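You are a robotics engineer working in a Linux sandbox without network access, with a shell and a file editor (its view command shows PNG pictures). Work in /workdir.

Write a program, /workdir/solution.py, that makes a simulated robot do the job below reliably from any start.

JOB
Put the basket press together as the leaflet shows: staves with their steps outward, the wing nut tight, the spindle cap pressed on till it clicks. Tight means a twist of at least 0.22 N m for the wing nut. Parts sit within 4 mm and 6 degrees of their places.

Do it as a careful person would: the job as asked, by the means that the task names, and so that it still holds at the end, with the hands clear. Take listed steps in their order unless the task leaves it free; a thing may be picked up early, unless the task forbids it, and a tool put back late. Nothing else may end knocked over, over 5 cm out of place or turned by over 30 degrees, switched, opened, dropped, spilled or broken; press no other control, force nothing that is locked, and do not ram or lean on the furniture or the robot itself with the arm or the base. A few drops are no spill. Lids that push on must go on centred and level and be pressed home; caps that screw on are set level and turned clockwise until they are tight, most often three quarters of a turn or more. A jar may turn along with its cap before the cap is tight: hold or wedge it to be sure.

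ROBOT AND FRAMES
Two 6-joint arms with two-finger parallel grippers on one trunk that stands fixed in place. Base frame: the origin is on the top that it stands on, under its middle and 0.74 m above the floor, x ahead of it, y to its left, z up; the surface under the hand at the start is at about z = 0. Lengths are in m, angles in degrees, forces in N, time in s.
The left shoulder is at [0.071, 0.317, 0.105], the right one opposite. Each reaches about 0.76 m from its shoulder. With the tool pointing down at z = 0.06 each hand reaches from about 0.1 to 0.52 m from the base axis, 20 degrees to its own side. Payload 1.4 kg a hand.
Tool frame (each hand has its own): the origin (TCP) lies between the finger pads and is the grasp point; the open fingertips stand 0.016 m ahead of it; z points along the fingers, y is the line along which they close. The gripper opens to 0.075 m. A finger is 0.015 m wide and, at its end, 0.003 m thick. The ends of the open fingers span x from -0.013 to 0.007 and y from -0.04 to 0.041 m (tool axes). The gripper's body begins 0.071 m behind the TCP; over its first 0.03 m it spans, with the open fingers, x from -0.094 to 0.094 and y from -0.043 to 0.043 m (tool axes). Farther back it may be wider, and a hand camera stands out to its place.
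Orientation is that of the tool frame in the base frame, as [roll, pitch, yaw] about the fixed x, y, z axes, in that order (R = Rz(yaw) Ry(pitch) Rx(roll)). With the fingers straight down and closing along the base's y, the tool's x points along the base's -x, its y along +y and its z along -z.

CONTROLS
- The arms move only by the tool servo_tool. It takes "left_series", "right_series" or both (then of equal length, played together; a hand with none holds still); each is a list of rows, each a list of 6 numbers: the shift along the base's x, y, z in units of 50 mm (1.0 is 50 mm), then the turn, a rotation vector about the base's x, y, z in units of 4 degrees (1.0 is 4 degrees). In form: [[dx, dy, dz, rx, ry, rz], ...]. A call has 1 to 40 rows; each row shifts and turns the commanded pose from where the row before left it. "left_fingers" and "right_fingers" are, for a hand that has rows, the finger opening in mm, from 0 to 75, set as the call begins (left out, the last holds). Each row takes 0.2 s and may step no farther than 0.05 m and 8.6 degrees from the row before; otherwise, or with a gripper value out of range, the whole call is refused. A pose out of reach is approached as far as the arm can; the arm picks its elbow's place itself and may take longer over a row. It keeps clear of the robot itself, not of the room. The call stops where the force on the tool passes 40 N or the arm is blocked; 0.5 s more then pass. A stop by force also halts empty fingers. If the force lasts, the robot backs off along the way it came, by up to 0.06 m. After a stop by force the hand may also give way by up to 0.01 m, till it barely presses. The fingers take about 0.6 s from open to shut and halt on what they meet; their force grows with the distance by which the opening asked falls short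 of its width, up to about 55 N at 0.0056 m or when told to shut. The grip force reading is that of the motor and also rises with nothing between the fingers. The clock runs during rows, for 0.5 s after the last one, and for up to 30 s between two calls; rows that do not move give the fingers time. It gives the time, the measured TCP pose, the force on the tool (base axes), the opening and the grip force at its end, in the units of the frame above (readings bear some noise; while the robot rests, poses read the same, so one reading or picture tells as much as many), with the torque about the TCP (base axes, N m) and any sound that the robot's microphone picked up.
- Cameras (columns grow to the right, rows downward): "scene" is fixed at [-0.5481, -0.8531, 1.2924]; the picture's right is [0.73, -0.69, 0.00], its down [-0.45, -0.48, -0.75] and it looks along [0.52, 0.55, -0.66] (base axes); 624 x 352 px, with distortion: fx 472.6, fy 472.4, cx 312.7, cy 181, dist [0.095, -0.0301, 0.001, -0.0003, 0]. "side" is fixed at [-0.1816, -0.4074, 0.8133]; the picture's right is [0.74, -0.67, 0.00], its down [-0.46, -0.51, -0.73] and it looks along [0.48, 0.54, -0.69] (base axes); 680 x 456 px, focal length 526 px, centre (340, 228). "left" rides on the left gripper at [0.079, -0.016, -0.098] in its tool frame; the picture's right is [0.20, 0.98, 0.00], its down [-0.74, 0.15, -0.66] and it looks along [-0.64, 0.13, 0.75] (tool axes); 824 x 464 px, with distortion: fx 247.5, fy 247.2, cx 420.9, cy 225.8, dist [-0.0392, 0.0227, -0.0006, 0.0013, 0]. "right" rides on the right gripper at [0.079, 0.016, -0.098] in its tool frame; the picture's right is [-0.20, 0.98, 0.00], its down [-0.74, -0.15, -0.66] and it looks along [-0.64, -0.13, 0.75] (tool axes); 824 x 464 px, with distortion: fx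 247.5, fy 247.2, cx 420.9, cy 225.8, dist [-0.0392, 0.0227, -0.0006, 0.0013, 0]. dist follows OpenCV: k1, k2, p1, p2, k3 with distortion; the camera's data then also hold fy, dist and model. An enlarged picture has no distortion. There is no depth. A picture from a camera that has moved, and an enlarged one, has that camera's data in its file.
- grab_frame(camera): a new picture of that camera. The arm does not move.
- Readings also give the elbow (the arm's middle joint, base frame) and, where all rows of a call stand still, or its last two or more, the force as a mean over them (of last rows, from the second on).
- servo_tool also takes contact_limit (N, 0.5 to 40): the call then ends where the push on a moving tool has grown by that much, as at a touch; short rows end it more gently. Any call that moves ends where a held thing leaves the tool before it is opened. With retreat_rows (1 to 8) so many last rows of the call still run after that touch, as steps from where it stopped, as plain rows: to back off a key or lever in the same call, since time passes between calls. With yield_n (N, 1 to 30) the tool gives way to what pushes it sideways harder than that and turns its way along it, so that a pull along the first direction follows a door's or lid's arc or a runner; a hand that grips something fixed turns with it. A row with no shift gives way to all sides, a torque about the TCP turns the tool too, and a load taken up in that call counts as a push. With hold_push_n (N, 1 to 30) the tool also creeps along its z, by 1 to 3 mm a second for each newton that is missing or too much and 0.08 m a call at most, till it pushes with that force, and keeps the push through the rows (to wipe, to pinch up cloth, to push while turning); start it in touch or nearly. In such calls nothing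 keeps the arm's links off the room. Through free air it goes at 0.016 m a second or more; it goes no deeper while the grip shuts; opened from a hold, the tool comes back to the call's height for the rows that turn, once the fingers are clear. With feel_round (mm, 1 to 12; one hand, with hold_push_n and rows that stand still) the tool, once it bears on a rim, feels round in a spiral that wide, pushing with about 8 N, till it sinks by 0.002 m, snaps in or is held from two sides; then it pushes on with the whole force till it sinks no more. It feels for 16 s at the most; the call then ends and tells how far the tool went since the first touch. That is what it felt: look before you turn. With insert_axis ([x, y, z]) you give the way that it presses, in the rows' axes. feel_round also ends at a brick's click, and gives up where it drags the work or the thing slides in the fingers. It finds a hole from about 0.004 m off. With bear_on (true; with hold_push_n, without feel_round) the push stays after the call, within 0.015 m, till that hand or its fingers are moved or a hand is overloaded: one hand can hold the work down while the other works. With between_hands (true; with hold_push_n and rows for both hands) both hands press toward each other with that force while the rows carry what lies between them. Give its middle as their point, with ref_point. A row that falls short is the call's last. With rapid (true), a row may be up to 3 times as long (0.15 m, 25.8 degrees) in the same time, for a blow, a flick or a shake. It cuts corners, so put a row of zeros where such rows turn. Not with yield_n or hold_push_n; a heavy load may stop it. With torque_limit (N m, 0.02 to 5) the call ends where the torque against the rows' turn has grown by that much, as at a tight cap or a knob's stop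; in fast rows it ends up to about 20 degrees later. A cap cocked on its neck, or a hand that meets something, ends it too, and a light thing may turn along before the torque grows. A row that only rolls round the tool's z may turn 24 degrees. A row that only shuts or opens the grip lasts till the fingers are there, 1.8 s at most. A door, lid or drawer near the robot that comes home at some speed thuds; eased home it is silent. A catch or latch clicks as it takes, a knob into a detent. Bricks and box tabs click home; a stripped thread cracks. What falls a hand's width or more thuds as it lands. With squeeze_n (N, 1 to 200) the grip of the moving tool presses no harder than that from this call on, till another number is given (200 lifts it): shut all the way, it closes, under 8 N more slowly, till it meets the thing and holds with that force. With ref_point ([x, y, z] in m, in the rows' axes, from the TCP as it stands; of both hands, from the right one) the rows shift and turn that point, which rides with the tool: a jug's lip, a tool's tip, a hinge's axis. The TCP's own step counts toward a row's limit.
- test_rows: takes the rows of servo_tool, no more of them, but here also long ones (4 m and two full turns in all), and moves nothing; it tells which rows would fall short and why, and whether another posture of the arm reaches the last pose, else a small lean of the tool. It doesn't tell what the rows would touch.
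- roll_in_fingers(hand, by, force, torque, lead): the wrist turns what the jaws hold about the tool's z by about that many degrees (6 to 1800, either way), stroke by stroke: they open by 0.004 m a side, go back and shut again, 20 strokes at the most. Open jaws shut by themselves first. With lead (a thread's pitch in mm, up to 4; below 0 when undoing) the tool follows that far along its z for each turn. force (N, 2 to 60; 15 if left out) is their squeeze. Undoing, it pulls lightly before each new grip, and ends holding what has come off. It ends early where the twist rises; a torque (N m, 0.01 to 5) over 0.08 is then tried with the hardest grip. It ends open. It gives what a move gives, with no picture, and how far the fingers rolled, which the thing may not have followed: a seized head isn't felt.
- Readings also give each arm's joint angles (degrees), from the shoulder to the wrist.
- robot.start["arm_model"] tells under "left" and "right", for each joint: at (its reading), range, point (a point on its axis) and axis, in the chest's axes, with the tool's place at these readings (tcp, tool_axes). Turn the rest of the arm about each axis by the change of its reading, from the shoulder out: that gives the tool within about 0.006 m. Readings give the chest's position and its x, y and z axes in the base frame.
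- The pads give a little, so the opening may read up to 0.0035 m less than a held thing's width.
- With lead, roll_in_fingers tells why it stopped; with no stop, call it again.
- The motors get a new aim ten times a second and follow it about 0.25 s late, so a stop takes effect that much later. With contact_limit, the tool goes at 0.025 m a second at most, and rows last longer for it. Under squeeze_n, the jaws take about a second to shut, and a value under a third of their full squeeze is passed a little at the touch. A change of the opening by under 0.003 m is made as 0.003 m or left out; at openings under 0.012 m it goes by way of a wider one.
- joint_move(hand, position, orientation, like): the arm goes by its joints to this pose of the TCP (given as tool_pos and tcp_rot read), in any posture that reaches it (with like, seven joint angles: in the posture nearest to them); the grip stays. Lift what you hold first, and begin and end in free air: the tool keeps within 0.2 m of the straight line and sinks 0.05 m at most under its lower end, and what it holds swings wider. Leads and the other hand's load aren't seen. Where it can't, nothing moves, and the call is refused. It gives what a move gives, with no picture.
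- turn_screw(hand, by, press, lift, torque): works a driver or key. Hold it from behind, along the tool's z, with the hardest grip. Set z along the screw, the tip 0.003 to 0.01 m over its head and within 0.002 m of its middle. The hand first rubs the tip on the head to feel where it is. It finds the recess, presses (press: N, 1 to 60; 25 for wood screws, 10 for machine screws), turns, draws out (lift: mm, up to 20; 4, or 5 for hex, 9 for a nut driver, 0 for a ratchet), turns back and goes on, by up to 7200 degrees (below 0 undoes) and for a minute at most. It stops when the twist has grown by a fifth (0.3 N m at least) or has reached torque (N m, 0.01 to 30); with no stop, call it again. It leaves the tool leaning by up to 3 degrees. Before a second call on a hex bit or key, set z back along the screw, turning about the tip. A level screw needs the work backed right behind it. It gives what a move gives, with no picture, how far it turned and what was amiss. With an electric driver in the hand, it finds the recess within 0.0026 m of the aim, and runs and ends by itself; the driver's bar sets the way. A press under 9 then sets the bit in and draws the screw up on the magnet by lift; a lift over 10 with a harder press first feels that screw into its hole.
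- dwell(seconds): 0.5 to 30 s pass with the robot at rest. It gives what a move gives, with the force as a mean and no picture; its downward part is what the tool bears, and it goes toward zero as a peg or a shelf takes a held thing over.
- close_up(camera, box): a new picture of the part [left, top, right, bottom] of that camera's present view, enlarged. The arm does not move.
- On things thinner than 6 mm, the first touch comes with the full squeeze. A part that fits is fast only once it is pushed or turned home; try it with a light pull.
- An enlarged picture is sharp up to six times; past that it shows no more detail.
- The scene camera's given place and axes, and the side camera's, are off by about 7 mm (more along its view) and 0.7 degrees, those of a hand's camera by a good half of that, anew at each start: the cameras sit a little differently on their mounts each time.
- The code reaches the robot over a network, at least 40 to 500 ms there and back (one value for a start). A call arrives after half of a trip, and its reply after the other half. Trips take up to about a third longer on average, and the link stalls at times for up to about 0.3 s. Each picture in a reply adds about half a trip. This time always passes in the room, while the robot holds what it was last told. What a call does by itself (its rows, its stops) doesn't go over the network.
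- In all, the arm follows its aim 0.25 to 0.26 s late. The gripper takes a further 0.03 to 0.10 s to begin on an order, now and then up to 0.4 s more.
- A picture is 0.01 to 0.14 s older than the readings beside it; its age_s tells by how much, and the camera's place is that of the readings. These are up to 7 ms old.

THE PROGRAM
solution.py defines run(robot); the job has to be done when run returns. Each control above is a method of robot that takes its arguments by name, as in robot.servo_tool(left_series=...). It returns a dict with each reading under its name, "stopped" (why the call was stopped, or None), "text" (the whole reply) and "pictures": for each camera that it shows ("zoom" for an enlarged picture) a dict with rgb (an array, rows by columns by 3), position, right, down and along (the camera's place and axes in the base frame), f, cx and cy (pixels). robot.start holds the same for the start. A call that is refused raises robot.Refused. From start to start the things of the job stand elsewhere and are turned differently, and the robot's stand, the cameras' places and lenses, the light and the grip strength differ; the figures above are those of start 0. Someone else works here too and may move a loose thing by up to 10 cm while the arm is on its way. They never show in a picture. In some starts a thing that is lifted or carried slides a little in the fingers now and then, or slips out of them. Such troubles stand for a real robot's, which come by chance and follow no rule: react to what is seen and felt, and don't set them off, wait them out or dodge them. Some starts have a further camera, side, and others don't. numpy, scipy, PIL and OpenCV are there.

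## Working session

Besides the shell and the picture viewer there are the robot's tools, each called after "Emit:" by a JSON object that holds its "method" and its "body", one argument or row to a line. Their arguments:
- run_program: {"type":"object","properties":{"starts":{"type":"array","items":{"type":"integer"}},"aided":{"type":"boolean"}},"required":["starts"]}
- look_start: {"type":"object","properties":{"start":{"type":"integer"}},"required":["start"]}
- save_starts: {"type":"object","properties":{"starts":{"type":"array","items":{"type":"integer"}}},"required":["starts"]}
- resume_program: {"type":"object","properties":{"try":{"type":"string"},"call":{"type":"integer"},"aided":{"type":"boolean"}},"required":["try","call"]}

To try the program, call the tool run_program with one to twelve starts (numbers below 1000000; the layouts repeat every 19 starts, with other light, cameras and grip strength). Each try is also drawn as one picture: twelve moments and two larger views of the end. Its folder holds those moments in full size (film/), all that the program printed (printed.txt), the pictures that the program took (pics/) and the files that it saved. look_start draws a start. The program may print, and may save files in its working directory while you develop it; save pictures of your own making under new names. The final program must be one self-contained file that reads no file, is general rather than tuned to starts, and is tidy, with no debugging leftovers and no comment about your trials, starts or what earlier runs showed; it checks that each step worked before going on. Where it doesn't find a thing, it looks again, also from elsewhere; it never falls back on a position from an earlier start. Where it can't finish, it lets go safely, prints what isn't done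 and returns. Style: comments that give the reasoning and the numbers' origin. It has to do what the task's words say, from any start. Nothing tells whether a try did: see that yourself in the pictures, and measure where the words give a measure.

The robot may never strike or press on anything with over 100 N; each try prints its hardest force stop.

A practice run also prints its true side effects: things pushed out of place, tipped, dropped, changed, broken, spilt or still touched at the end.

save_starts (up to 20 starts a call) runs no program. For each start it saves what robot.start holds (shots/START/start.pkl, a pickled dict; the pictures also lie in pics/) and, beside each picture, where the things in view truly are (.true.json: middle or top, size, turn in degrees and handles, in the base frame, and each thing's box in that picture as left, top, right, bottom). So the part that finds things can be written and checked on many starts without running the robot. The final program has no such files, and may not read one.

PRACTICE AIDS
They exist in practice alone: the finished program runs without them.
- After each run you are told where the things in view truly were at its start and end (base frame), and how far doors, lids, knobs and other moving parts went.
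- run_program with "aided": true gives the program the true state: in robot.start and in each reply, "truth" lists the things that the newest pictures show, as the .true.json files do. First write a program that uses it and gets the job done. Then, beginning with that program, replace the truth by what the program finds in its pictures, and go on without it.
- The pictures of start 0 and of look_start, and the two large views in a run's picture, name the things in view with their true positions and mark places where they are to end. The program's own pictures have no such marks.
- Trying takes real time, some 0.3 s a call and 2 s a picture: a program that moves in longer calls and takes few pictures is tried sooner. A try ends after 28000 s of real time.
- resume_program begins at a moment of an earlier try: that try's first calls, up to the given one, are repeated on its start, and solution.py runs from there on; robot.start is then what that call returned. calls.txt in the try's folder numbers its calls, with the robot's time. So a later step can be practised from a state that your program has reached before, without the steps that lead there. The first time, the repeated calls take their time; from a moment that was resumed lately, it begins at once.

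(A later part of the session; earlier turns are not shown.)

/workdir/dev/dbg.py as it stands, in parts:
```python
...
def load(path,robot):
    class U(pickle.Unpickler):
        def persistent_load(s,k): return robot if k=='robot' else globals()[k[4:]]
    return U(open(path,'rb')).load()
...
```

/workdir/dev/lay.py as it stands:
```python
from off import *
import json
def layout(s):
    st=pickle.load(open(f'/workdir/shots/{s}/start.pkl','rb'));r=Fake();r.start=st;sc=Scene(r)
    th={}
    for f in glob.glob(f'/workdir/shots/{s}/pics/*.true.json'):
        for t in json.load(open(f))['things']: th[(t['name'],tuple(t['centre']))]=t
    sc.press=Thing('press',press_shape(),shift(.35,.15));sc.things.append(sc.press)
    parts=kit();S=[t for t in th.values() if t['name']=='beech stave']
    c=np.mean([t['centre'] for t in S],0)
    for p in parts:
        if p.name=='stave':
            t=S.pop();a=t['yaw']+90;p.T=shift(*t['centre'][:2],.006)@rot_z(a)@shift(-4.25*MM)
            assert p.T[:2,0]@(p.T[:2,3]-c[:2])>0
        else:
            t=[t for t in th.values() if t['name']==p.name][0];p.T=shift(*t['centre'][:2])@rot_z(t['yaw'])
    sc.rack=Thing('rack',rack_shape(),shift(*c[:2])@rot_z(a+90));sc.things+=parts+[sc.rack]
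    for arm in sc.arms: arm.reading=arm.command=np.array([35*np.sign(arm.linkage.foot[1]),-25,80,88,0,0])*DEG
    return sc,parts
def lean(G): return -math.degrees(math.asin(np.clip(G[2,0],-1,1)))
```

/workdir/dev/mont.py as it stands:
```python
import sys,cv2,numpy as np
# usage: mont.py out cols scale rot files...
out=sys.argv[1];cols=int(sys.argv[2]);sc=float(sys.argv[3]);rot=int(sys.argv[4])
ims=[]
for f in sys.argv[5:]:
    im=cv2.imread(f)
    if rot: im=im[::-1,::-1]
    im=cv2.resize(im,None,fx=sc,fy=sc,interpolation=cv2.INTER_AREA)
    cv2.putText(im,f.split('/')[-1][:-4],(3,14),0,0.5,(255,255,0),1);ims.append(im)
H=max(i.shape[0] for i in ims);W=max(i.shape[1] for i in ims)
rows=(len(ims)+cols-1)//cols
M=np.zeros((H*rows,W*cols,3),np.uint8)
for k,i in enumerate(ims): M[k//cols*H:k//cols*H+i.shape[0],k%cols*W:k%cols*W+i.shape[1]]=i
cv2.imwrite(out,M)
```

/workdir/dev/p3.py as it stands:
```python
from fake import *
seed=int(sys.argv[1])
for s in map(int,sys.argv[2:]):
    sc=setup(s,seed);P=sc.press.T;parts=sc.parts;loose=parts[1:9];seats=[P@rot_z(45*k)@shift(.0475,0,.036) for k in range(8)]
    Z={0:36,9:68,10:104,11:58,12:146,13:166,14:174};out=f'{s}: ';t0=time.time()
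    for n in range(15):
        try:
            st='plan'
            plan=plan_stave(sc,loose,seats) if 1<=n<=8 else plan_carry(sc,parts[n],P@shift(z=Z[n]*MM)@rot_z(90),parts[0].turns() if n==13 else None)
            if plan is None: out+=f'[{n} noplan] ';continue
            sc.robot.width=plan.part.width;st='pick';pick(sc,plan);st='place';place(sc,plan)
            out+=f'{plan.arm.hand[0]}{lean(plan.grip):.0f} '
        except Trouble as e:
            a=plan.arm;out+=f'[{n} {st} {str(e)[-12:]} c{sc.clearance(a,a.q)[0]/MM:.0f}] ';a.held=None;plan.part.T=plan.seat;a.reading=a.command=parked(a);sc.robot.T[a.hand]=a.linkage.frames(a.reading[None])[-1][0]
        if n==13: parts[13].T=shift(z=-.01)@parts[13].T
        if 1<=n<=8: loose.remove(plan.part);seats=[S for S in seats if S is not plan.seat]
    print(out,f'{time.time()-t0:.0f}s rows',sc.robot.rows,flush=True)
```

```bash
cd /workdir; cat src/f_plan.py src/g_handle.py; cat dev/dbg.py dev/e10.py dev/e11.py dev/off.py
```

```text
# ---------------------------------------------------------------------------
# Choosing an arm and a grip that serve both to pick a part up and to set it down.
# ---------------------------------------------------------------------------

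def grips(leans, heights, at=0.0, azimuths=(0,)):
    """Tool poses in a part's frame, closing along its y with the pads' ends at these heights (mm).

    With a positive lean the tool points toward the part's +x and has its camera underneath.
    """
    found = []
    for lean in leans:
        T = rot_y(180 - lean)
        lowest = apply(T, np.array([(6, 0, 15), (-7.5, 0, 15)]) * MM)[:, 2].min()
        pad = apply(T, (0, 0, 8 * MM))
        found += [rot_z(azimuth) @ shift(at * MM * np.sign(lean) - pad[0], 0, height * MM - lowest) @ T
                  for height in heights for azimuth in azimuths]
    return found


class Part(Thing):
    """A loose part of the kit."""

    def __init__(self, name, shape, period, width, grips, entry=SPINDLE_TOP, play=1.2):
        super().__init__(name, shape, None, period)
        self.width = width * MM     # between the pads
        self.grips = grips
        self.entry = entry * MM     # the height at which its foot first meets the press
        self.play = play * MM       # how far off it may be lined up there

    def turns(self):
        """The turns about its own axis that make no difference."""
        return np.array([rot_z(a) for a in np.arange(0, 360, self.period or 12)])


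def kit():
    """The parts in the leaflet's order."""
    steep = (-45, -35, -25, -15, 0, 15, 25, 35, 45)
    return [
        Part("drain plate", plate_shape(38, 3, 12, 22), 0, 24, grips((-50, -46, -42, -38, -34, 45, 50, 54), (6, 10))),
        *(Part("stave", stave_shape(), 360, 8.6,
               grips((10, 15, 20, 25, 30, 35, 40, 45), (76,), azimuths=(90, -90)), SOCKET_TOP, 0.6) for _ in range(8)),
        Part("wide hoop", hoop_shape(57.5, 60.3, 80.5), 180, 10, grips((-45, -35, 35, 40, 45, 50), (2,), -73)),
        Part("narrow hoop", hoop_shape(53, 55.8, 76.4), 180, 10, grips((-45, -35, 35, 40, 45, 50), (2,), -69)),
        Part("press plate", plate_shape(40, 9, 12.8, 88), 0, 25.6, grips((-55, -45, 35, 45, 55, 65), (64, 72))),
        Part("thrust collar", ring_shape(17, 10, 6.7), 0, 34, grips(steep, (1.5,))),
        Part("wing nut", nut_shape(), 180, 25, grips(steep, (3,))),
        Part("spindle cap", cap_shape(), 0, 18, grips(steep, (4,)), play=0.5)]


# A carry that is more strained than this is not tried.
HOPELESS = 15


def strain(scene, arm, poses, heights, opening, skip):
    """How awkward it is to hold the tool at these heights over each pose: about 1 with room to
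    spare, and without bound toward a joint's limit or a collision."""
    poses = np.array([shift(z=h) for h in heights]) @ np.reshape(poses, (-1, 1, 4, 4))
    q = arm.solve(poses)
    room = arm.room(q).reshape(poses.shape[:2])
    clear = np.zeros(room.shape)
    reached = (room > 1).all(1)
    if reached.any():
        clear[reached] = scene.clearance(arm, q.reshape(*room.shape, 6)[reached].reshape(-1, 6),
                                         opening, skip, True).reshape(-1, len(heights))
    return 4 / np.maximum(room - 1, 1e-3) + 3 / np.maximum(clear / MM - 0.5, 1e-3)


def pick_strain(scene, arm, part, poses, gone=()):
    return strain(scene, arm, poses, (0, 0.012), part.width + 0.014, [part, *gone]).max(1)


def place_strain(scene, arm, part, poses, seat):
    """The same for going down to a seat, and how far above it the hand has to let go."""
    top = part.entry - seat[2, 3] + 0.008
    heights = np.linspace(0, top, 2 + int(top / 0.01))
    steps = strain(scene, arm, poses, heights, part.width + 0.006, [part])
    # A height costs the worst that is met on the way down to it, and the drop that is left.
    cost = np.maximum.accumulate(steps[:, ::-1], 1)[:, ::-1]
    cost[:, 1:] += np.where(heights < top - 0.08, 2 + heights / 0.02, np.inf)[1:]
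    return cost.min(1), heights[cost.argmin(1)]


class Plan:
    """One carry: the arm, its grip on the part, and the part's poses at either end."""

    def __init__(self, strain, arm, part, grip, source, seat, drop):
        self.strain, self.arm, self.part, self.grip = strain, arm, part, grip
        self.source, self.seat, self.drop = source, seat, drop


def plan_carry(scene, part, seat, turns=None, arms=None):
    """The least strained way to take a part to its seat, which it may enter at any of these turns."""
    sources, seats = part.T @ part.turns(), seat @ (part.turns() if turns is None else turns)
    plans = []
    for arm in arms or scene.arms:
        for grip in part.grips:
            picks = pick_strain(scene, arm, part, sources @ grip)
            if picks.min() < HOPELESS:
                places, drops = place_strain(scene, arm, part, seats @ grip, seat)
                i, j = picks.argmin(), places.argmin()
                plans.append(Plan(picks[i] + places[j], arm, part, grip, sources[i], seats[j], drops[j]))
    return min((plan for plan in plans if plan.strain < HOPELESS), key=lambda plan: plan.strain, default=None)


def plan_stave(scene, staves, seats):
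    """The next stave to carry, such that each of the others still has a socket that suits it."""
    arm, holds = scene.left, np.array(staves[0].grips)
    now = np.array([pick_strain(scene, arm, stave, upright(stave.T) @ holds) for stave in staves])
    later = np.array([pick_strain(scene, arm, stave, upright(stave.T) @ holds, staves) for stave in staves])
    places = np.array([place_strain(scene, arm, staves[0], seat @ holds, seat)[0] for seat in seats])
    best = np.minimum((later[:, None] + places).min(2), 2 * HOPELESS)
    plans = []
    for i, j in zip(*linear_sum_assignment(best)):
        k = (now[i] + places[j]).argmin()
        plan = Plan(now[i, k] + places[j, k], arm, staves[i], holds[k], upright(staves[i].T), seats[j], 0)
        if plan.strain < HOPELESS:
            plans.append((plan.strain - 0.9 * best[i, j], plan))
    return min(plans, key=lambda pair: pair[0])[1] if plans else None


# ---------------------------------------------------------------------------
# Picking up and setting down.
# ---------------------------------------------------------------------------

class Moved(Trouble):
    """A part is not where it was last seen."""


def nearest_turn(part, T, like):
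    """Of the poses that look the same as T, the one whose heading is nearest to that of like."""
    angle = yaw_of(inverse(T) @ like)
    return T @ rot_z(angle - wrap(angle, part.period) if part.period else angle)


def inspect(scene, arm, part, doubt=6 * MM):
    """Take a close look at a standing part and correct its pose. Tells whether it is there."""
    link = Link(part.T, (doubt / MM, doubt / MM, 0.7, 1, 1, 8 if part.period else 0.01))
    item = Item(part.shape, link)
    view = scene.view(arm, arm.picture(part.outline(), doubt + 3 * MM), None, [item], [part])
    offsets = grid((-doubt, doubt), (-doubt, doubt), MM)
    scores = sweep(view, edge_maps(view, 0.8 * view.scale(part.middle())), part.shape, part.T,
                   offsets.reshape(-1, 3), free_pixels(view)).reshape(offsets.shape[:2])
    starts = [part.T] + [shift(*offsets[i, j]) @ part.T for i, j in peaks(scores, 2, 3)]
    fit = best_fit([view], link, starts, (1.5, 1, 0.5, 0.25))
    if fit.score() < 0.35:
        return False
    part.T = link.T
    return True


def pick(scene, plan):
    """Take the part by the planned grip and lift it clear."""
    arm, part = plan.arm, plan.part
    opening = part.width + 0.016
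    scene.park(scene.other(arm))
    if abs(arm.opening - opening) > 3 * MM:
        arm.grip(opening)
    way = scene.way_out(arm, plan.source @ plan.grip, 0.008)
    scene.travel(arm, arm.solve(way[-1])[0])
    if not inspect(scene, arm, part):
        raise Moved(f"the {part.name} is not where it was")
    goal = nearest_turn(part, upright(part.T), plan.source) @ plan.grip
    way = [goal @ inverse(way[0]) @ T for T in way[::-1]]
    arm.settle(way[0], 2 * MM, arm.line(way[0]))
    if arm.settle(goal, MM, way):
        raise Trouble(f"the hand met something beside the {part.name}")
    arm.grip(0)
    print("  gripped", part.name, round(arm.opening / MM, 1), show(gap(goal, arm.T)))
    # The pads give, so the opening reads up to 3.5 mm less than the width.
    if not -4 * MM < arm.opening - part.width < 2 * MM:
        arm.grip(opening)
        arm.follow(way[::-1])
        raise Moved(f"the fingers did not close on the {part.name}")
    arm.held = (part, inverse(goal) @ nearest_turn(part, part.T, plan.source))
    part.T = None
    way = scene.way_out(arm, goal, 0.016)
    arm.settle(way[-1], 4 * MM, way)


def look_at_load(scene, arm, focus, first=False):
    """Fit the held part and the press in one close-up.

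    Gives the change that takes true poses to those that the arm's model needs hereabouts.
    """
    part, held = arm.held
    hand = Link(arm.T, (1, 1, 2, 0.4, 0.4, 0.25))
    load = Link(held, (3, 3, 3, 4, 4, 4 if part.period else 0.01))
    items = [Item(part.shape, hand, load), Item(scene.press.shape, Link(scene.press.T))]
    points = np.vstack([part.outline(arm.T @ held), focus])
    view = scene.view(arm, arm.picture(points), hand, items, [scene.press])
    fit = best_fit([view], load, [held], (2.5, 1.5, 1, 0.5, 0.25) if first else (1, 0.5, 0.25))
    print("  look", [round(fit.score(i), 2) for i in items], "hand", show(hand.offset()), "load", show(load.offset()), fit.spread(load)[:3])
    arm.held = (part, load.T)
    return arm.T @ inverse(hand.T)


def line_up(scene, arm, target, within):
    """Carry the part to the target pose and hold it there, looking and correcting in turn."""
    part = arm.held[0]
    focus = [apply(target, (x, y, -0.025)) for x in (-0.02, 0.02) for y in (-0.02, 0.02)]
    way = scene.way_out(arm, target @ inverse(arm.held[1]))
    scene.travel(arm, arm.solve(way[-1])[0])
    for attempt in range(5):
        change = look_at_load(scene, arm, focus, attempt == 0)
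        now = inverse(change) @ arm.T @ arm.held[1]
        goal = change @ nearest_turn(part, target, now) @ inverse(arm.held[1])
        error = gap(now, nearest_turn(part, target, now))
        print("  error", show(error))
        if np.linalg.norm(error[:2]) < within and abs(error[2]) < 2.5 * MM and np.linalg.norm(error[3:]) < DEG:
            break
        way = scene.way_out(arm, goal)[::-1] if attempt == 0 else [goal]
        arm.settle(goal, 0.4 * MM, arm.line(way[0]) + way[1:])
    return goal


def lower(arm, top, depth, push=3 * MM):
    """Go down from pose top, shaking so that nothing sticks. Tells how much of the depth is left."""
    done = 0.0
    while done < depth + push:
        # The command never gets far ahead, so a part that catches is pressed with a few newtons only.
        stretch = min(0.012 if done < 0.03 else 0.024, depth + push - done)
        depths = np.r_[np.linspace(done, done + stretch, 2 + int(stretch / (2.5 * MM)))[1:], [done + stretch] * 4]
        stopped = arm.follow([shift(z=-d) @ top for d in depths], np.r_[np.ones(len(depths) - 1) * 1.2, 0])
        done += stretch
        sunk = top[2, 3] - arm.T[2, 3]
        print("  down", round(done / MM, 1), show(gap(shift(z=-done) @ top, arm.T)), arm.force)
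        if stopped or min(done, depth) - sunk > 6 * MM:
            break
    return depth - sunk


def release(scene, arm, seat):
    """Let go, and look at the part on the way up. Tells how far it is from its seat, or None."""
    part = arm.held[0]
    arm.command = arm.reading
    arm.grip(part.width + 0.008)
    arm.held, part.T = None, seat
    way = scene.way_out(arm, arm.T, 0.016)
    arm.follow(way[:6], 1.0)
    found = inspect(scene, arm, part, 3 * MM)
    if way[6:]:
        arm.follow(way[6:])
    return gap(seat, part.T) if found else None


def place(scene, plan):
    arm, part = plan.arm, plan.part
    hover = shift(z=part.entry + 4 * MM - plan.seat[2, 3]) @ plan.seat
    top = line_up(scene, arm, hover, part.play)
    left = lower(arm, top, hover[2, 3] - plan.seat[2, 3] - plan.drop, 0 if plan.drop else 3 * MM)
    print("  left", left / MM)
    error = release(scene, arm, plan.seat)
    print("  placed", part.name, None if error is None else show(error))


# ===== dev harness =====
import pickle, time, os
np.set_printoptions(precision=2, suppress=True, linewidth=170)
def show(d): return np.r_[d[:3]/MM, d[3:]/DEG]
class Log:
    def __init__(s, robot, n=0):
        s.r=robot; s.start=robot.start; s.Refused=robot.Refused; s.n=n; s.t=0
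    def __getattr__(s, name):
        if name.startswith('__'): raise AttributeError(name)
        def f(**k):
            r=getattr(s.r,name)(**k); s.n+=1; s.t=r.get('time_s',s.t); s.last=r
            if r.get('stopped'): print(f'  [{s.n}] stopped:',r['stopped'])
            for line in r['text'].split('\n'):
                if not line.startswith(('left_','right_','time_s','chest','left joints','right joints')) and name not in('grab_frame','close_up','test_rows') and line.strip() and 'truth' not in line: print(f'  [{s.n}] text:',line[:300])
            return r
        return f
def draw(view, fit=None):
    im=view.picture['rgb'][:,:,::-1].copy()
    for t in view.traces():
        t.search(4); t.match(max(.8,.3*t.scale()))
        for u,s in zip(t.at,t.support): cv2.circle(im,tuple(int(x) for x in u*16),12,(0,255,0) if s>.2 else(255,0,255),-1,cv2.LINE_AA,4)
    return im
NO=[0]
def snap(view,label):
    im=draw(view); cv2.putText(im,label,(5,18),0,.55,(0,255,255),2); NO[0]+=1
    cv2.imwrite(f'v{NO[0]:03d}.jpg',im,[cv2.IMWRITE_JPEG_QUALITY,88])
_best=best_fit
def best_fit(views,link,starts,widths,*items):
    f=_best(views,link,starts,widths,*items)
    for v in views: snap(v,f'{LOG.n} score {f.score(*items):.2f} seen {f.seen(*items):.0f}')
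    return f
def truth(robot):
    th={}
    for t in robot.start['truth']: th.setdefault(t['name'],[]).append(t)
    return th
def _enc(o):
    return o
def save(scene,name):
    for a in scene.arms: a.reply=None
    import copyreg,io
    class P(pickle.Pickler):
        def persistent_id(s,o):
            if o is scene.robot: return 'robot'
            if isinstance(o,type) and globals().get(o.__name__) is o: return 'cls:'+o.__name__
    P(open(f'state_{name}_{LOG.n}.pkl','wb')).dump(scene);print('saved',name,LOG.n)
def load(path,robot):
    class U(pickle.Unpickler):
        def persistent_load(s,k): return robot if k=='robot' else globals()[k[4:]]
    return U(open(path,'rb')).load()
def seed(scene,robot):
    th={}
    for t in robot.start['truth']: th[(t['name'],tuple(t['centre']))]=t
    W=scene.press.T@shift(-.35,-.15);print('gauge',W[:2,3]/MM,yaw_of(W))
    parts=scene.parts=kit();S=[t for t in th.values() if t['name']=='beech stave'];c=np.mean([t['centre'] for t in S],0)
    for p in parts:
        if p.name=='stave':
            t=S.pop();a=t['yaw']+90;p.T=W@shift(*t['centre'][:2],.006)@rot_z(a)@shift(-4.25*MM)
        else:
            t=[t for t in th.values() if t['name']==p.name][0];p.T=W@shift(*t['centre'][:2])@rot_z(t['yaw'])
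    scene.rack=Thing('rack',rack_shape(),W@shift(*c[:2])@rot_z(a+90));scene.things+=parts+[scene.rack]
    scene.things.remove(scene.beyond);scene.floor=0
    wall=Shape();wall.prism(*([(0,y,0),(96,y,265),(190,y,0)] for y in(-350,300)));scene.things.append(Thing('leaflet',wall,shift(.55,.15)))
def lean(G): return -math.degrees(math.asin(np.clip(G[2,0],-1,1)))
def tell(p): print(f'[{LOG.n} {LOG.t:.0f}s] plan',p.part.name,p.arm.hand,'lean',round(lean(p.grip)),'strain',round(p.strain,1),'drop',round(p.drop/MM),'yaws',round(yaw_of(p.source)),round(yaw_of(p.seat)))
def _tinit(s,*a):
    Exception.__init__(s,*a);print(f'  [{LOG.n}] TROUBLE',*a)
Trouble.__init__=_tinit
def steps(scene,first=0,last=99):
    P=scene.press.T;parts=scene.parts
    if not hasattr(scene,'loose'): scene.loose=parts[1:9];scene.seats=[P@rot_z(45*k)@shift(.0475,0,.036) for k in range(8)]
    Z={0:36,9:68,10:104,11:58,12:146}
    for n in range(first,min(last,13)):
        if 1<=n<=8:
            plan=plan_stave(scene,scene.loose,scene.seats)
            if plan is None: print('no plan');continue
            tell(plan);pick(scene,plan);place(scene,plan)
            scene.loose.remove(plan.part);scene.seats=[S for S in scene.seats if S is not plan.seat]
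        else:
            plan=plan_carry(scene,parts[n],P@shift(z=Z[n]*MM)@rot_z(90))
            if plan is None: print('no plan');continue
            tell(plan);pick(scene,plan);place(scene,plan)
        save(scene,f's{n+1}')
def refresh(scene):
    for t in scene.things:
        if not isinstance(t,Part): t.__init__(t.name,press_shape() if t.name=='press' else t.shape,t.T,t.period)
    for p,n in zip(scene.parts,kit()):
        T=p.T;p.__dict__.update(n.__dict__);p.T=T
def resume(robot,path):
    global LOG
    LOG=robot=Log(robot,int(path.split('_')[-1][:-4]));scene=load('/workdir/runs/'+path,robot);refresh(scene);return scene
def run(robot):
    global LOG
    LOG=robot=Log(robot);t0=time.time()
    scene=Scene(robot);find_press(scene)
    for arm in scene.arms:
        R,S=map(np.array,zip(*arm.sightings));M=arm.frames(arm.true_angles(R))[-1]
        print(arm.hand,'rms',np.sqrt(np.mean([show(gap(a,b))**2 for a,b in zip(M,S)],0)),'err',arm.errors[:10]/DEG)
    seed(scene,robot)
    for arm in scene.arms: scene.park(arm)
    save(scene,'s0')
    try: steps(scene,0,3)
    except Trouble: pass
    print('\n'*40)
def run(robot):
    scene=resume(robot,'014_start0/state_s1_123.pkl')
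    try: steps(scene,1,3)
    except Trouble: pass
    print('\n'*2000)
import sys,pickle,glob,os,time
sys.path.insert(0,'/workdir/dev')
import core
from core import *
np.set_printoptions(precision=2,suppress=True,linewidth=170)
def show(d): return np.r_[d[:3]/MM,d[3:]/DEG]
class Fake: pass
def load(path,robot=None):
    robot=robot or Fake()
    class U(pickle.Unpickler):
        def persistent_load(s,k): return robot if k=='robot' else getattr(core,k[4:])
    return U(open(path,'rb')).load()
def draw(view):
    im=view.picture['rgb'][:,:,::-1].copy()
    for t in view.traces():
        t.search(4); t.match(max(.8,.3*t.scale()))
        for u,s in zip(t.at,t.support): cv2.circle(im,tuple(int(x) for x in u*16),12,(0,255,0) if s>.2 else(255,0,255),-1,cv2.LINE_AA,4)
    return im
def mont(ims,cols,sc=1,path='/workdir/pics/m.png'):
    ims=[cv2.resize(i,None,fx=sc,fy=sc,interpolation=cv2.INTER_AREA) for i in ims]
    H=max(i.shape[0] for i in ims);W=max(i.shape[1] for i in ims);rows=(len(ims)+cols-1)//cols
    M=np.zeros((H*rows,W*cols,3),np.uint8)
    for k,i in enumerate(ims):M[k//cols*H:k//cols*H+i.shape[0],k%cols*W:k%cols*W+i.shape[1]]=i
    cv2.imwrite(path,M)
```

View /workdir/start0/pics/000_side.png

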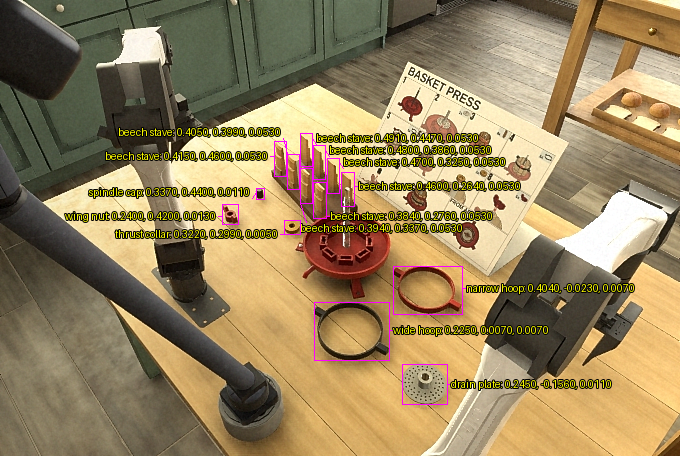

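```bash
cd /workdir; ls runs/015_start0 runs/015_start0/pics | head -80; grep -v '^$' runs/015_start0/printed.txt | head -80; python -c "
import json
t=json.load(open('shots/0/pics/000_side.true.json')) if __import__('os').path.exists('shots/0/pics/000_side.true.json') else None
print(json.dumps(t)[:2500])"
```

```text
runs/015_start0:
calls.txt
film
film.png
pics
printed.txt
solution.py
state_s2_170.pkl
state_s3_213.pkl
v001.jpg
v002.jpg
v003.jpg
v004.jpg
v005.jpg
v006.jpg
v007.jpg
v008.jpg
v009.jpg
v010.jpg
v011.jpg
v012.jpg
v013.jpg
v014.jpg

runs/015_start0/pics:
161_zoom.json
161_zoom.png
176_zoom.json
176_zoom.png
181_zoom.json
181_zoom.png
187_zoom.json
187_zoom.png
193_zoom.json
193_zoom.png
198_zoom.json
198_zoom.png
208_zoom.json
208_zoom.png
214_zoom.json
214_zoom.png
225_zoom.json
225_zoom.png
231_zoom.json
231_zoom.png
236_zoom.json
236_zoom.png
242_zoom.json
242_zoom.png
247_zoom.json
247_zoom.png
256_zoom.json
256_zoom.png
[123 0s] plan stave left lean 45 strain 0.9 drop 0 yaws 167 -3
  gripped stave 7.2 [-1.75 -0.43 -0.36  0.1   0.32  0.1 ]
  look [0.62, 0.6] hand [-0.82  1.37 -2.46 -0.47  0.31 -0.14] load [-2.4  -0.45 -0.32  1.44  0.6  -0.19] [0.1  0.42 0.29]
  error [  5.31  -6.31 -23.32  -2.41  -1.16  -0.73]
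  look [0.61, 0.33] hand [-0.39  0.71  2.19  0.1  -0.47 -0.46] load [ 0.08 -1.65  0.49 -2.96 -0.29 -0.04] [0.1  0.39 0.38]
  error [ 3.7   6.82  2.03  3.62 -0.52  0.22]
  look [0.63, 0.59] hand [-1.21  1.17 -2.07 -0.37  0.17 -0.05] load [-0.01 -0.18 -0.16  0.01  0.02 -0.04] [0.1  0.38 0.34]
  error [-1.9  -3.13 -2.29 -0.6   0.58 -0.06]
  look [0.64, 0.32] hand [-0.18  1.4   0.78  0.23 -0.26 -0.41] load [-0.02  0.08  0.11 -0.07  0.   -0.  ] [0.09 0.37 0.31]
  error [ 0.43  1.65  1.72  0.45 -0.56  0.26]
  look [0.64, 0.3] hand [-0.14  1.31  1.64  0.3  -0.43 -0.57] load [ 0.04 -0.15 -0.13  0.05 -0.01 -0.02] [0.09 0.37 0.33]
  error [ 0.08  0.66  2.03  0.09 -0.21 -0.02]
  down 12.0 [ 0.18 -0.62  5.75 -0.23 -0.59  0.2 ] [-0.9 -0.1  0.9]
  down 23.0 [-0.07 -1.09 16.37 -1.06 -1.63  0.22] [-2.8  1.   4.4]
  left 13.371636866032924
  placed stave [ 3.02  0.06  0.36 -0.77 -4.35  3.5 ]
saved s2 170
[170 430s] plan stave left lean 45 strain 1.0 drop 0 yaws -13 -93
  gripped stave 7.2 [ 0.4   0.18 -0.65 -0.11  0.01 -0.01]
  look [0.54, 0.63] hand [-0.07  0.39 -0.55 -0.05  0.05  0.26] load [-1.1   2.15 -0.76 -0.18 -1.02  0.54] [0.12 0.32 0.26]
  error [ -0.86  -2.89 -29.44   1.43   0.31  -0.54]
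  look [0.55, 0.48] hand [ 0.88  0.61 -0.3  -0.57 -0.72  0.28] load [-0.04  0.03 -0.11 -0.23  0.01 -0.19] [0.12 0.33 0.26]
  error [-0.75 -0.67  1.09 -0.38  0.44 -0.11]
  look [0.55, 0.62] hand [-0.43  0.87 -0.07 -0.19  0.09  0.22] load [-0.   -0.11  0.04 -0.05 -0.02  0.11] [0.12 0.34 0.26]
  error [ 0.57 -1.5  -0.08  0.15 -0.94 -0.09]
  look [0.56, 0.37] hand [ 1.13  0.19 -1.43 -0.8  -0.81 -0.05] load [ 0.02  0.2  -0.08 -0.    0.01 -0.14] [0.12 0.33 0.25]
  error [-0.39 -0.06 -0.13 -0.15  1.04 -0.64]
  look [0.53, 0.62] hand [-0.29  1.02  0.03 -0.15  0.12  0.22] load [ 0.02 -0.17  0.01 -0.1  -0.03  0.07] [0.12 0.33 0.26]
  error [-0.24 -1.02 -0.42  0.4  -0.97  0.31]
  down 12.0 [ 3.3  -2.67  7.97 -0.9  -1.43  0.56] [-0.4 -0.6  4. ]
  left 15.967294595907475
  placed stave None
saved s3 213
{"time_s": 0.0, "things": [{"name": "drain plate", "centre": [0.245, -0.156, 0.011], "size": [0.073, 0.073, 0.022], "yaw": -74.0, "tilt": 0, "foot_top_z": [0.0, 0.022], "box": [402, 364, 447, 404]}, {"name": "beech stave", "centre": [0.415, 0.46, 0.053], "size": [0.031, 0.016, 0.095], "yaw": 80.0, "tilt": 1, "foot_top_z": [0.006, 0.101], "box": [274, 141, 286, 176]}, {"name": "beech stave", "centre": [0.405, 0.399, 0.053], "size": [0.031, 0.016, 0.095], "yaw": 80.0, "tilt": 1, "foot_top_z": [0.006, 0.101], "box": [287, 154, 299, 189]}, {"name": "beech stave", "centre": [0.394, 0.337, 0.053], "size": [0.031, 0.016, 0.095], "yaw": 80.0, "tilt": 1, "foot_top_z": [0.006, 0.101], "box": [300, 168, 312, 203]}, {"name": "beech stave", "centre": [0.384, 0.276, 0.053], "size": [0.031, 0.016, 0.095], "yaw": 80.0, "tilt": 1, "foot_top_z": [0.006, 0.101], "box": [313, 182, 326, 218]}, {"name": "beech stave", "centre": [0.491, 0.447, 0.053], "size": [0.031, 0.016, 0.095], "yaw": -100.0, "tilt": 1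, "foot_top_z": [0.006, 0.101], "box": [300, 133, 312, 166]}, {"name": "beech stave", "centre": [0.48, 0.386, 0.053], "size": [0.031, 0.016, 0.095], "yaw": -100.0, "tilt": 1, "foot_top_z": [0.006, 0.101], "box": [313, 145, 325, 179]}, {"name": "beech stave", "centre": [0.47, 0.325, 0.053], "size": [0.031, 0.016, 0.095], "yaw": -100.0, "tilt": 1, "foot_top_z": [0.006, 0.101], "box": [327, 158, 339, 193]}, {"name": "beech stave", "centre": [0.46, 0.264, 0.053], "size": [0.031, 0.016, 0.095], "yaw": -100.0, "tilt": 1, "foot_top_z": [0.006, 0.101], "box": [341, 172, 354, 206]}, {"name": "wide hoop", "centre": [0.225, 0.007, 0.007], "size": [0.163, 0.119, 0.014], "yaw": -78.0, "tilt": 0, "foot_top_z": [0.0, 0.014], "box": [314, 302, 389, 360]}, {"name": "narrow hoop", "centre": [0.404, -0.023, 0.007], "size": [0.154, 0.11, 0.014], "yaw": -82.0, "tilt": 0, "foot_top_z": [0.0, 0.014], "box": [393, 266, 462, 314]}, {"name": "press plate", "centre": [0.478, -0.221, 0.044], "size": [0.077, 0.077, 0.088], "yaw": -120.0, "tilt": 0, "foot_top_z": [0.0, 0.088]}, {"name": "thrust collar", "centre": [0.322, 0.299, 0.005], "size": [0.033, 0.033, 0.01], "yaw": -67.0, "tilt": 0, "foot_top_z": [0.0, 0.01], "box": [284, 220, 300, 234]}, {"name": "wing nut", "centre": [0.24, 0.42, 0.013], "size": [0.058, 0.024, 0.025], "yaw": -96.0, "tilt": 0, "foot_top_z": [0.0, 0.025], "box": [222, 204, 238, 224]}, {"name": "spindle cap", "centre": [0.337, 0.44, 0.011], "size": [0.018, 0.018, 0.021], "yaw": -69.0,
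```

```bash
cd /workdir; python dev/mont.py pics/m.png 2 0.9 0 runs/015_start0/pics/{181,198,231,247,208,256}_zoom.png
```

```text
(no output)
```

View /workdir/pics/m.png

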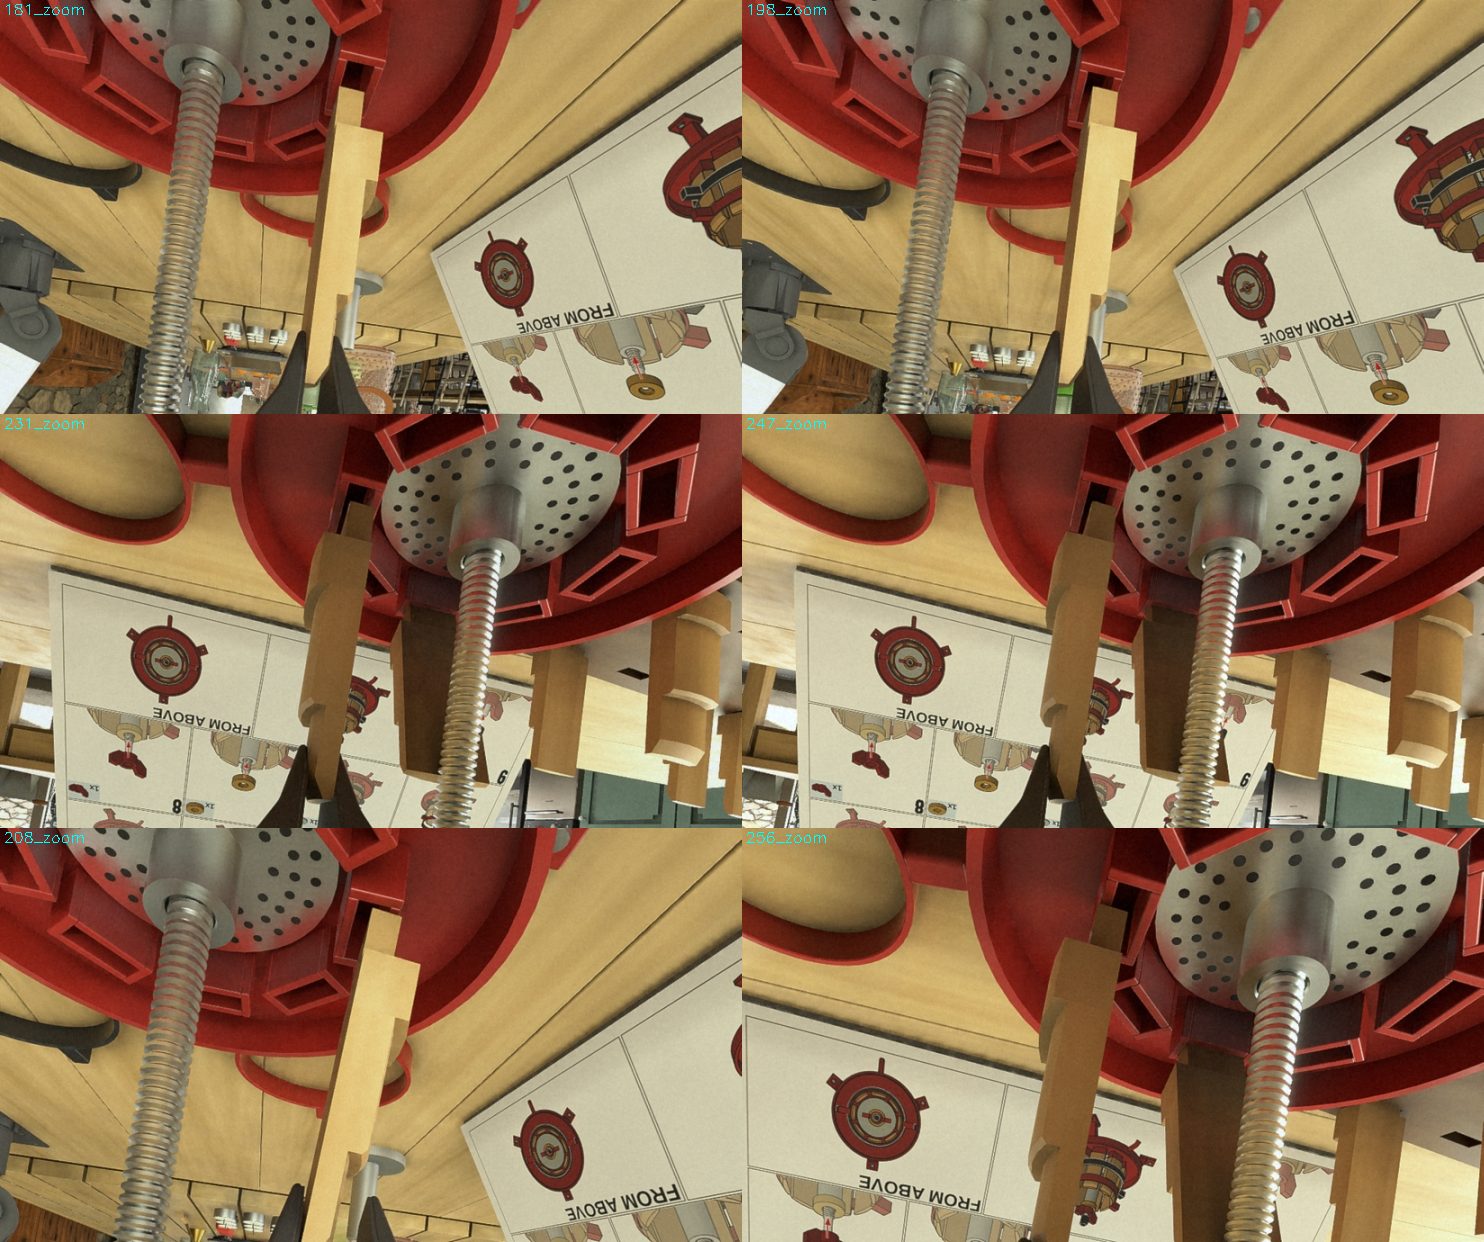

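```bash
cd /workdir; sed -n 1,103p dev/tools.py; cat dev/fake.py dev/p4.py
```

```text
import sys,pickle,json
sys.path.insert(0,'/workdir/dev')
from geo import *
import geo,shapes
from shapes import *
np.set_printoptions(precision=2,suppress=True,linewidth=170)
def campose(p): return pose(Rotation.from_matrix(np.array([p['right'],p['down'],p['along']]).T).as_matrix(),p['position'])
def toolpose(r,h): return pose(Rotation.from_euler('xyz',r[h+'_tcp_rot'],degrees=True).as_matrix(),r[h+'_tool_pos'])
def shots(path):
    log=pickle.load(open(path,'rb'));out=[];last={}
    for n,k,r in log:
        if 'left_tool_pos' in r:last=r
        if n in('grab_frame','close_up'):
            p=list(r['pictures'].values())[0];out.append(dict(cam=k['camera'],zoom=n=='close_up',pic=p,state=last))
    return out,log
def draw(view,fit=None,sc=1):
    im=cv2.resize(view.picture['rgb'][:,:,::-1],None,fx=sc,fy=sc,interpolation=cv2.INTER_CUBIC).copy()
    for t in view.traces():
        t.search(4);t.match(max(.8,.3*t.scale()))
        for u,s in zip(t.at,t.support):
            cv2.circle(im,tuple(int(x) for x in((u+.5)*sc-.5)*16),10,(0,255,0) if s>.2 else(255,0,255),-1,cv2.LINE_AA,4)
    return im
def mont(ims,cols,path='/workdir/pics/m.png',sc=1):
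    ims=[cv2.resize(i,None,fx=sc,fy=sc,interpolation=cv2.INTER_AREA) for i in ims]
    H=max(i.shape[0] for i in ims);W=max(i.shape[1] for i in ims);rows=(len(ims)+cols-1)//cols
    M=np.zeros((H*rows,W*cols,3),np.uint8)
    for k,i in enumerate(ims):M[k//cols*H:k//cols*H+i.shape[0],k%cols*W:k%cols*W+i.shape[1]]=i
    cv2.imwrite(path,M)
def show(d): return np.r_[d[:3]/MM,d[3:]/DEG]
def slide_scores(view,items,radius,blur):
    """score of every whole-pixel shift of the items' edges"""
    img=cv2.GaussianBlur(view.image,(0,0),0.7)
    gx=cv2.Sobel(img,cv2.CV_32F,1,0)/8;gy=cv2.Sobel(img,cv2.CV_32F,0,1)/8
    maps=[]
    for k in range(8):
        c,s=math.cos(k*math.pi/8),math.sin(k*math.pi/8)
        e=np.maximum(np.sqrt(((gx*c+gy*s)**2).mean(2))-2*np.sqrt(((gy*c-gx*s)**2).mean(2))-.005,0)
        maps.append(np.pad(cv2.GaussianBlur(e/(e+.03),(0,0),blur),radius))
    S=np.zeros((2*radius+1,)*2,np.float32);n=0
    for t in view.traces():
        if t.item not in items: continue
        b=np.round(np.arctan2(t.normal[:,1],t.normal[:,0])/(math.pi/8)).astype(int)%8
        for (u,v),k in zip(np.round(t.at).astype(int),b): S+=maps[k][v:v+2*radius+1,u:u+2*radius+1];n+=1
    return S/max(n,1)
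def slide(view,items,link,radius,blur=2,top=4):
    """candidate poses of link (hand) that turn the camera so that the items slide onto the edges"""
    S=slide_scores(view,items,radius,blur);out=[]
    pk=(S==cv2.dilate(S,np.ones((7,7))));vs,us=np.nonzero(pk);o=np.argsort(-S[vs,us])[:top]
    C=chain_pose(view.chain);X=np.vstack([apply(chain_pose(t.item.chain),t.points) for t in view.traces() if t.item in items]).mean(0)
    l=apply(inverse(C),X);l=l/l[2]
    for i in o:
        m=l+np.array([us[i]-radius,vs[i]-radius,0])/view.f
        C2=C@pose(turn(np.cross(unit(m),unit(l))))
        out.append(C2@inverse(C)@link.T)
    return out
def robust(views,items,link,radius,widths=(4,2,1,.5,.25),top=4):
    links=list({l for v in views for l in [*v.chain,*(k for it in v.items for k in it.chain)]});T0=[l.T.copy() for l in links];best=None
    for T in slide(views[0],items,link,radius,top=top):
        for l,t in zip(links,T0): l.T=t.copy()
        link.T=T;f=Fit(views,widths)
        if best is None or f.score(*items)>best[0]: best=(f.score(*items),f,[l.T.copy() for l in links])
    for l,t in zip(links,best[2]): l.T=t
    return best[1]
import inspect
def defaults(fn): return {k:v.default for k,v in inspect.signature(fn).parameters.items() if v.default is not inspect._empty}
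def dimfit(views,groups,widths=(1,.7,.5,.35,.25,.2,.2),sd=1.5):
    """groups: list of (items, builder, params dict, free names)"""
    orig=geo.sample_count;p0=[dict(g[2]) for g in groups]
    for w in widths:
        for items,fn,P,free in groups:
            s=fn(**P)
            for it in items: it.shape=s
        f=Fit(views,(w,));n=6*len(f.slots);names=[(gi,k) for gi,g in enumerate(groups) for k in g[3]];N=n+len(names)
        H=np.zeros((N,N));b=np.zeros(N)
        for link,k in f.slots.items(): H[6*k:6*k+6,6*k:6*k+6]=link.weight;b[6*k:6*k+6]=-link.weight@link.offset()
        pert={}
        for j,(gi,k) in enumerate(names):
            H[n+j,n+j]=sd**-2;b[n+j]=-(groups[gi][2][k]-p0[gi][k])/sd**2
            P=dict(groups[gi][2]);P[k]+=1e-4;pert[gi,k]=groups[gi][1](**P)
        from scipy.spatial import cKDTree
        for t in f.traces:
            away,trust=t.match(t.sigma);ww=trust*np.minimum(t.length,5)/20/t.sigma**2
            J=np.zeros((len(away),N));J[:,:n]=t.rows(f.slots);T=chain_pose(t.item.chain);eye=apply(inverse(T),chain_pose(t.view.chain)[:3,3])
            base=t.item.shape.edges_from(eye)[0];idx=cKDTree(base).query(t.points)[1];g=t.gradient()@T[:3,:3]
            for j,(gi,k) in enumerate(names):
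                if t.item in groups[gi][0]:
                    q=pert[gi,k].edges_from(eye)[0]
                    if len(q)==len(base): J[:,n+j]=(g*(q-base)[idx]).sum(1)/1e-4
            H+=J.T@(J*ww[:,None]);b+=J.T@(ww*away)
        C=np.linalg.inv(H);d=C@b
        for link,k in f.slots.items(): link.T=link.T@pose(turn(d[6*k+3:6*k+6]),d[6*k:6*k+3])
        for j,(gi,k) in enumerate(names): groups[gi][2][k]+=d[n+j]
    for items,fn,P,free in groups:
        s=fn(**P)
        for it in items: it.shape=s
    for gi,g in enumerate(groups): print(g[1].__name__,', '.join(f'{k}={g[2][k]:.2f}({math.sqrt(C[n+j,n+j]):.2f})' for j,(gj,k) in enumerate(names) if gj==gi))
    return Fit(views,(.2,))
FING={s:finger_shape(s) for s in(1,-1)};BODY=body_shape()
def gripper_items(hand,width,margin=.005):
    return [Item(FING[s],hand,Link(shift(0,s*width/2,0)),fitted=False,margin=margin) for s in(1,-1)]+[Item(BODY,hand,fitted=False,margin=margin)]
def handview(s,hand=None,spread=(8,8,8,4,4,4)):
    h=s['cam'];T=toolpose(s['state'],h);hand=hand or Link(T,spread);mount=Link(inverse(T)@campose(s['pic']))
    return View(s['pic'],(hand,mount),gripper_items(hand,s['state'][h+'_gripper_width'])),hand
from lay import *
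import core
class FakeRobot:
    class Refused(Exception): pass
    def __init__(s,sc):
        s.sc=sc;s.T={a.hand:a.linkage.frames(a.reading[None])[-1][0] for a in sc.arms};s.w={'left':.075,'right':.075};s.rows=0;s.width=0;s.worst=1
    def test_rows(s,**k): return {'text':'ok'}
    def servo_tool(s,**k):
        r={'stopped':None,'text':''}
        for h in s.T:
            for row in k.get(h+'_series',[]):
                assert np.linalg.norm(row[:3])<=1.0001 and np.linalg.norm(row[3:])*4<=8.6,row
                s.T[h]=moved(s.T[h],np.array(row)*([.05]*3+[4*DEG]*3));s.rows+=1
            if h+'_fingers' in k: s.w[h]=max(k[h+'_fingers']*MM,s.width-MM)
            r[h+'_tool_pos']=s.T[h][:3,3];r[h+'_tcp_rot']=Rotation.from_matrix(s.T[h][:3,:3]).as_euler('xyz',degrees=True)
            r[h+'_gripper_width']=s.w[h];r[h+'_force']=r[h+'_ft_torque']=[0,0,0]
        return r
def setup(s,seed=0):
    sc,parts=layout(s);rg=np.random.default_rng(seed*100+s)
    if seed:
        for a in sc.arms: a.errors[3:6]=rg.uniform(-5,5,3)*DEG;a.errors[6:10]=rg.uniform(0,3,4)*DEG
    sc.parts=parts;sc.robot=FakeRobot(sc)
    for a in sc.arms: a.robot=sc.robot
    wall=Shape();wall.prism(*([(0,y,0),(96,y,265),(190,y,0)] for y in(-350,200)));sc.things.append(Thing('leaflet',wall,shift(.55,.15)))
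    core.inspect=lambda *a,**k:True
    core.look_at_load=lambda *a,**k:np.eye(4)
    core.print=lambda *a,**k:None
    core.show=show
    return sc
from fake import *
_r=Scene.route
def route(s,arm,goal):
    try: return _r(s,arm,goal)
    except Trouble:
        ends=np.array([arm.q,goal]);print('FAIL',(ends/DEG).round(),s.clearance(arm,ends)/MM,arm.room(ends),arm.frames(ends)[-1][:,:3,3])
        for sc in(.1,.3):
            n=s.waypoints(arm,ends,sc,100);print(len(n),[sum((s.clearance(arm,np.linspace(e,x,20))>=min(.018,s.clearance(arm,e)[0]-.003)).all() for x in n) for e in ends])
        raise
Scene.route=route
exec(open('p3.py').read().split('\n',1)[1])
```

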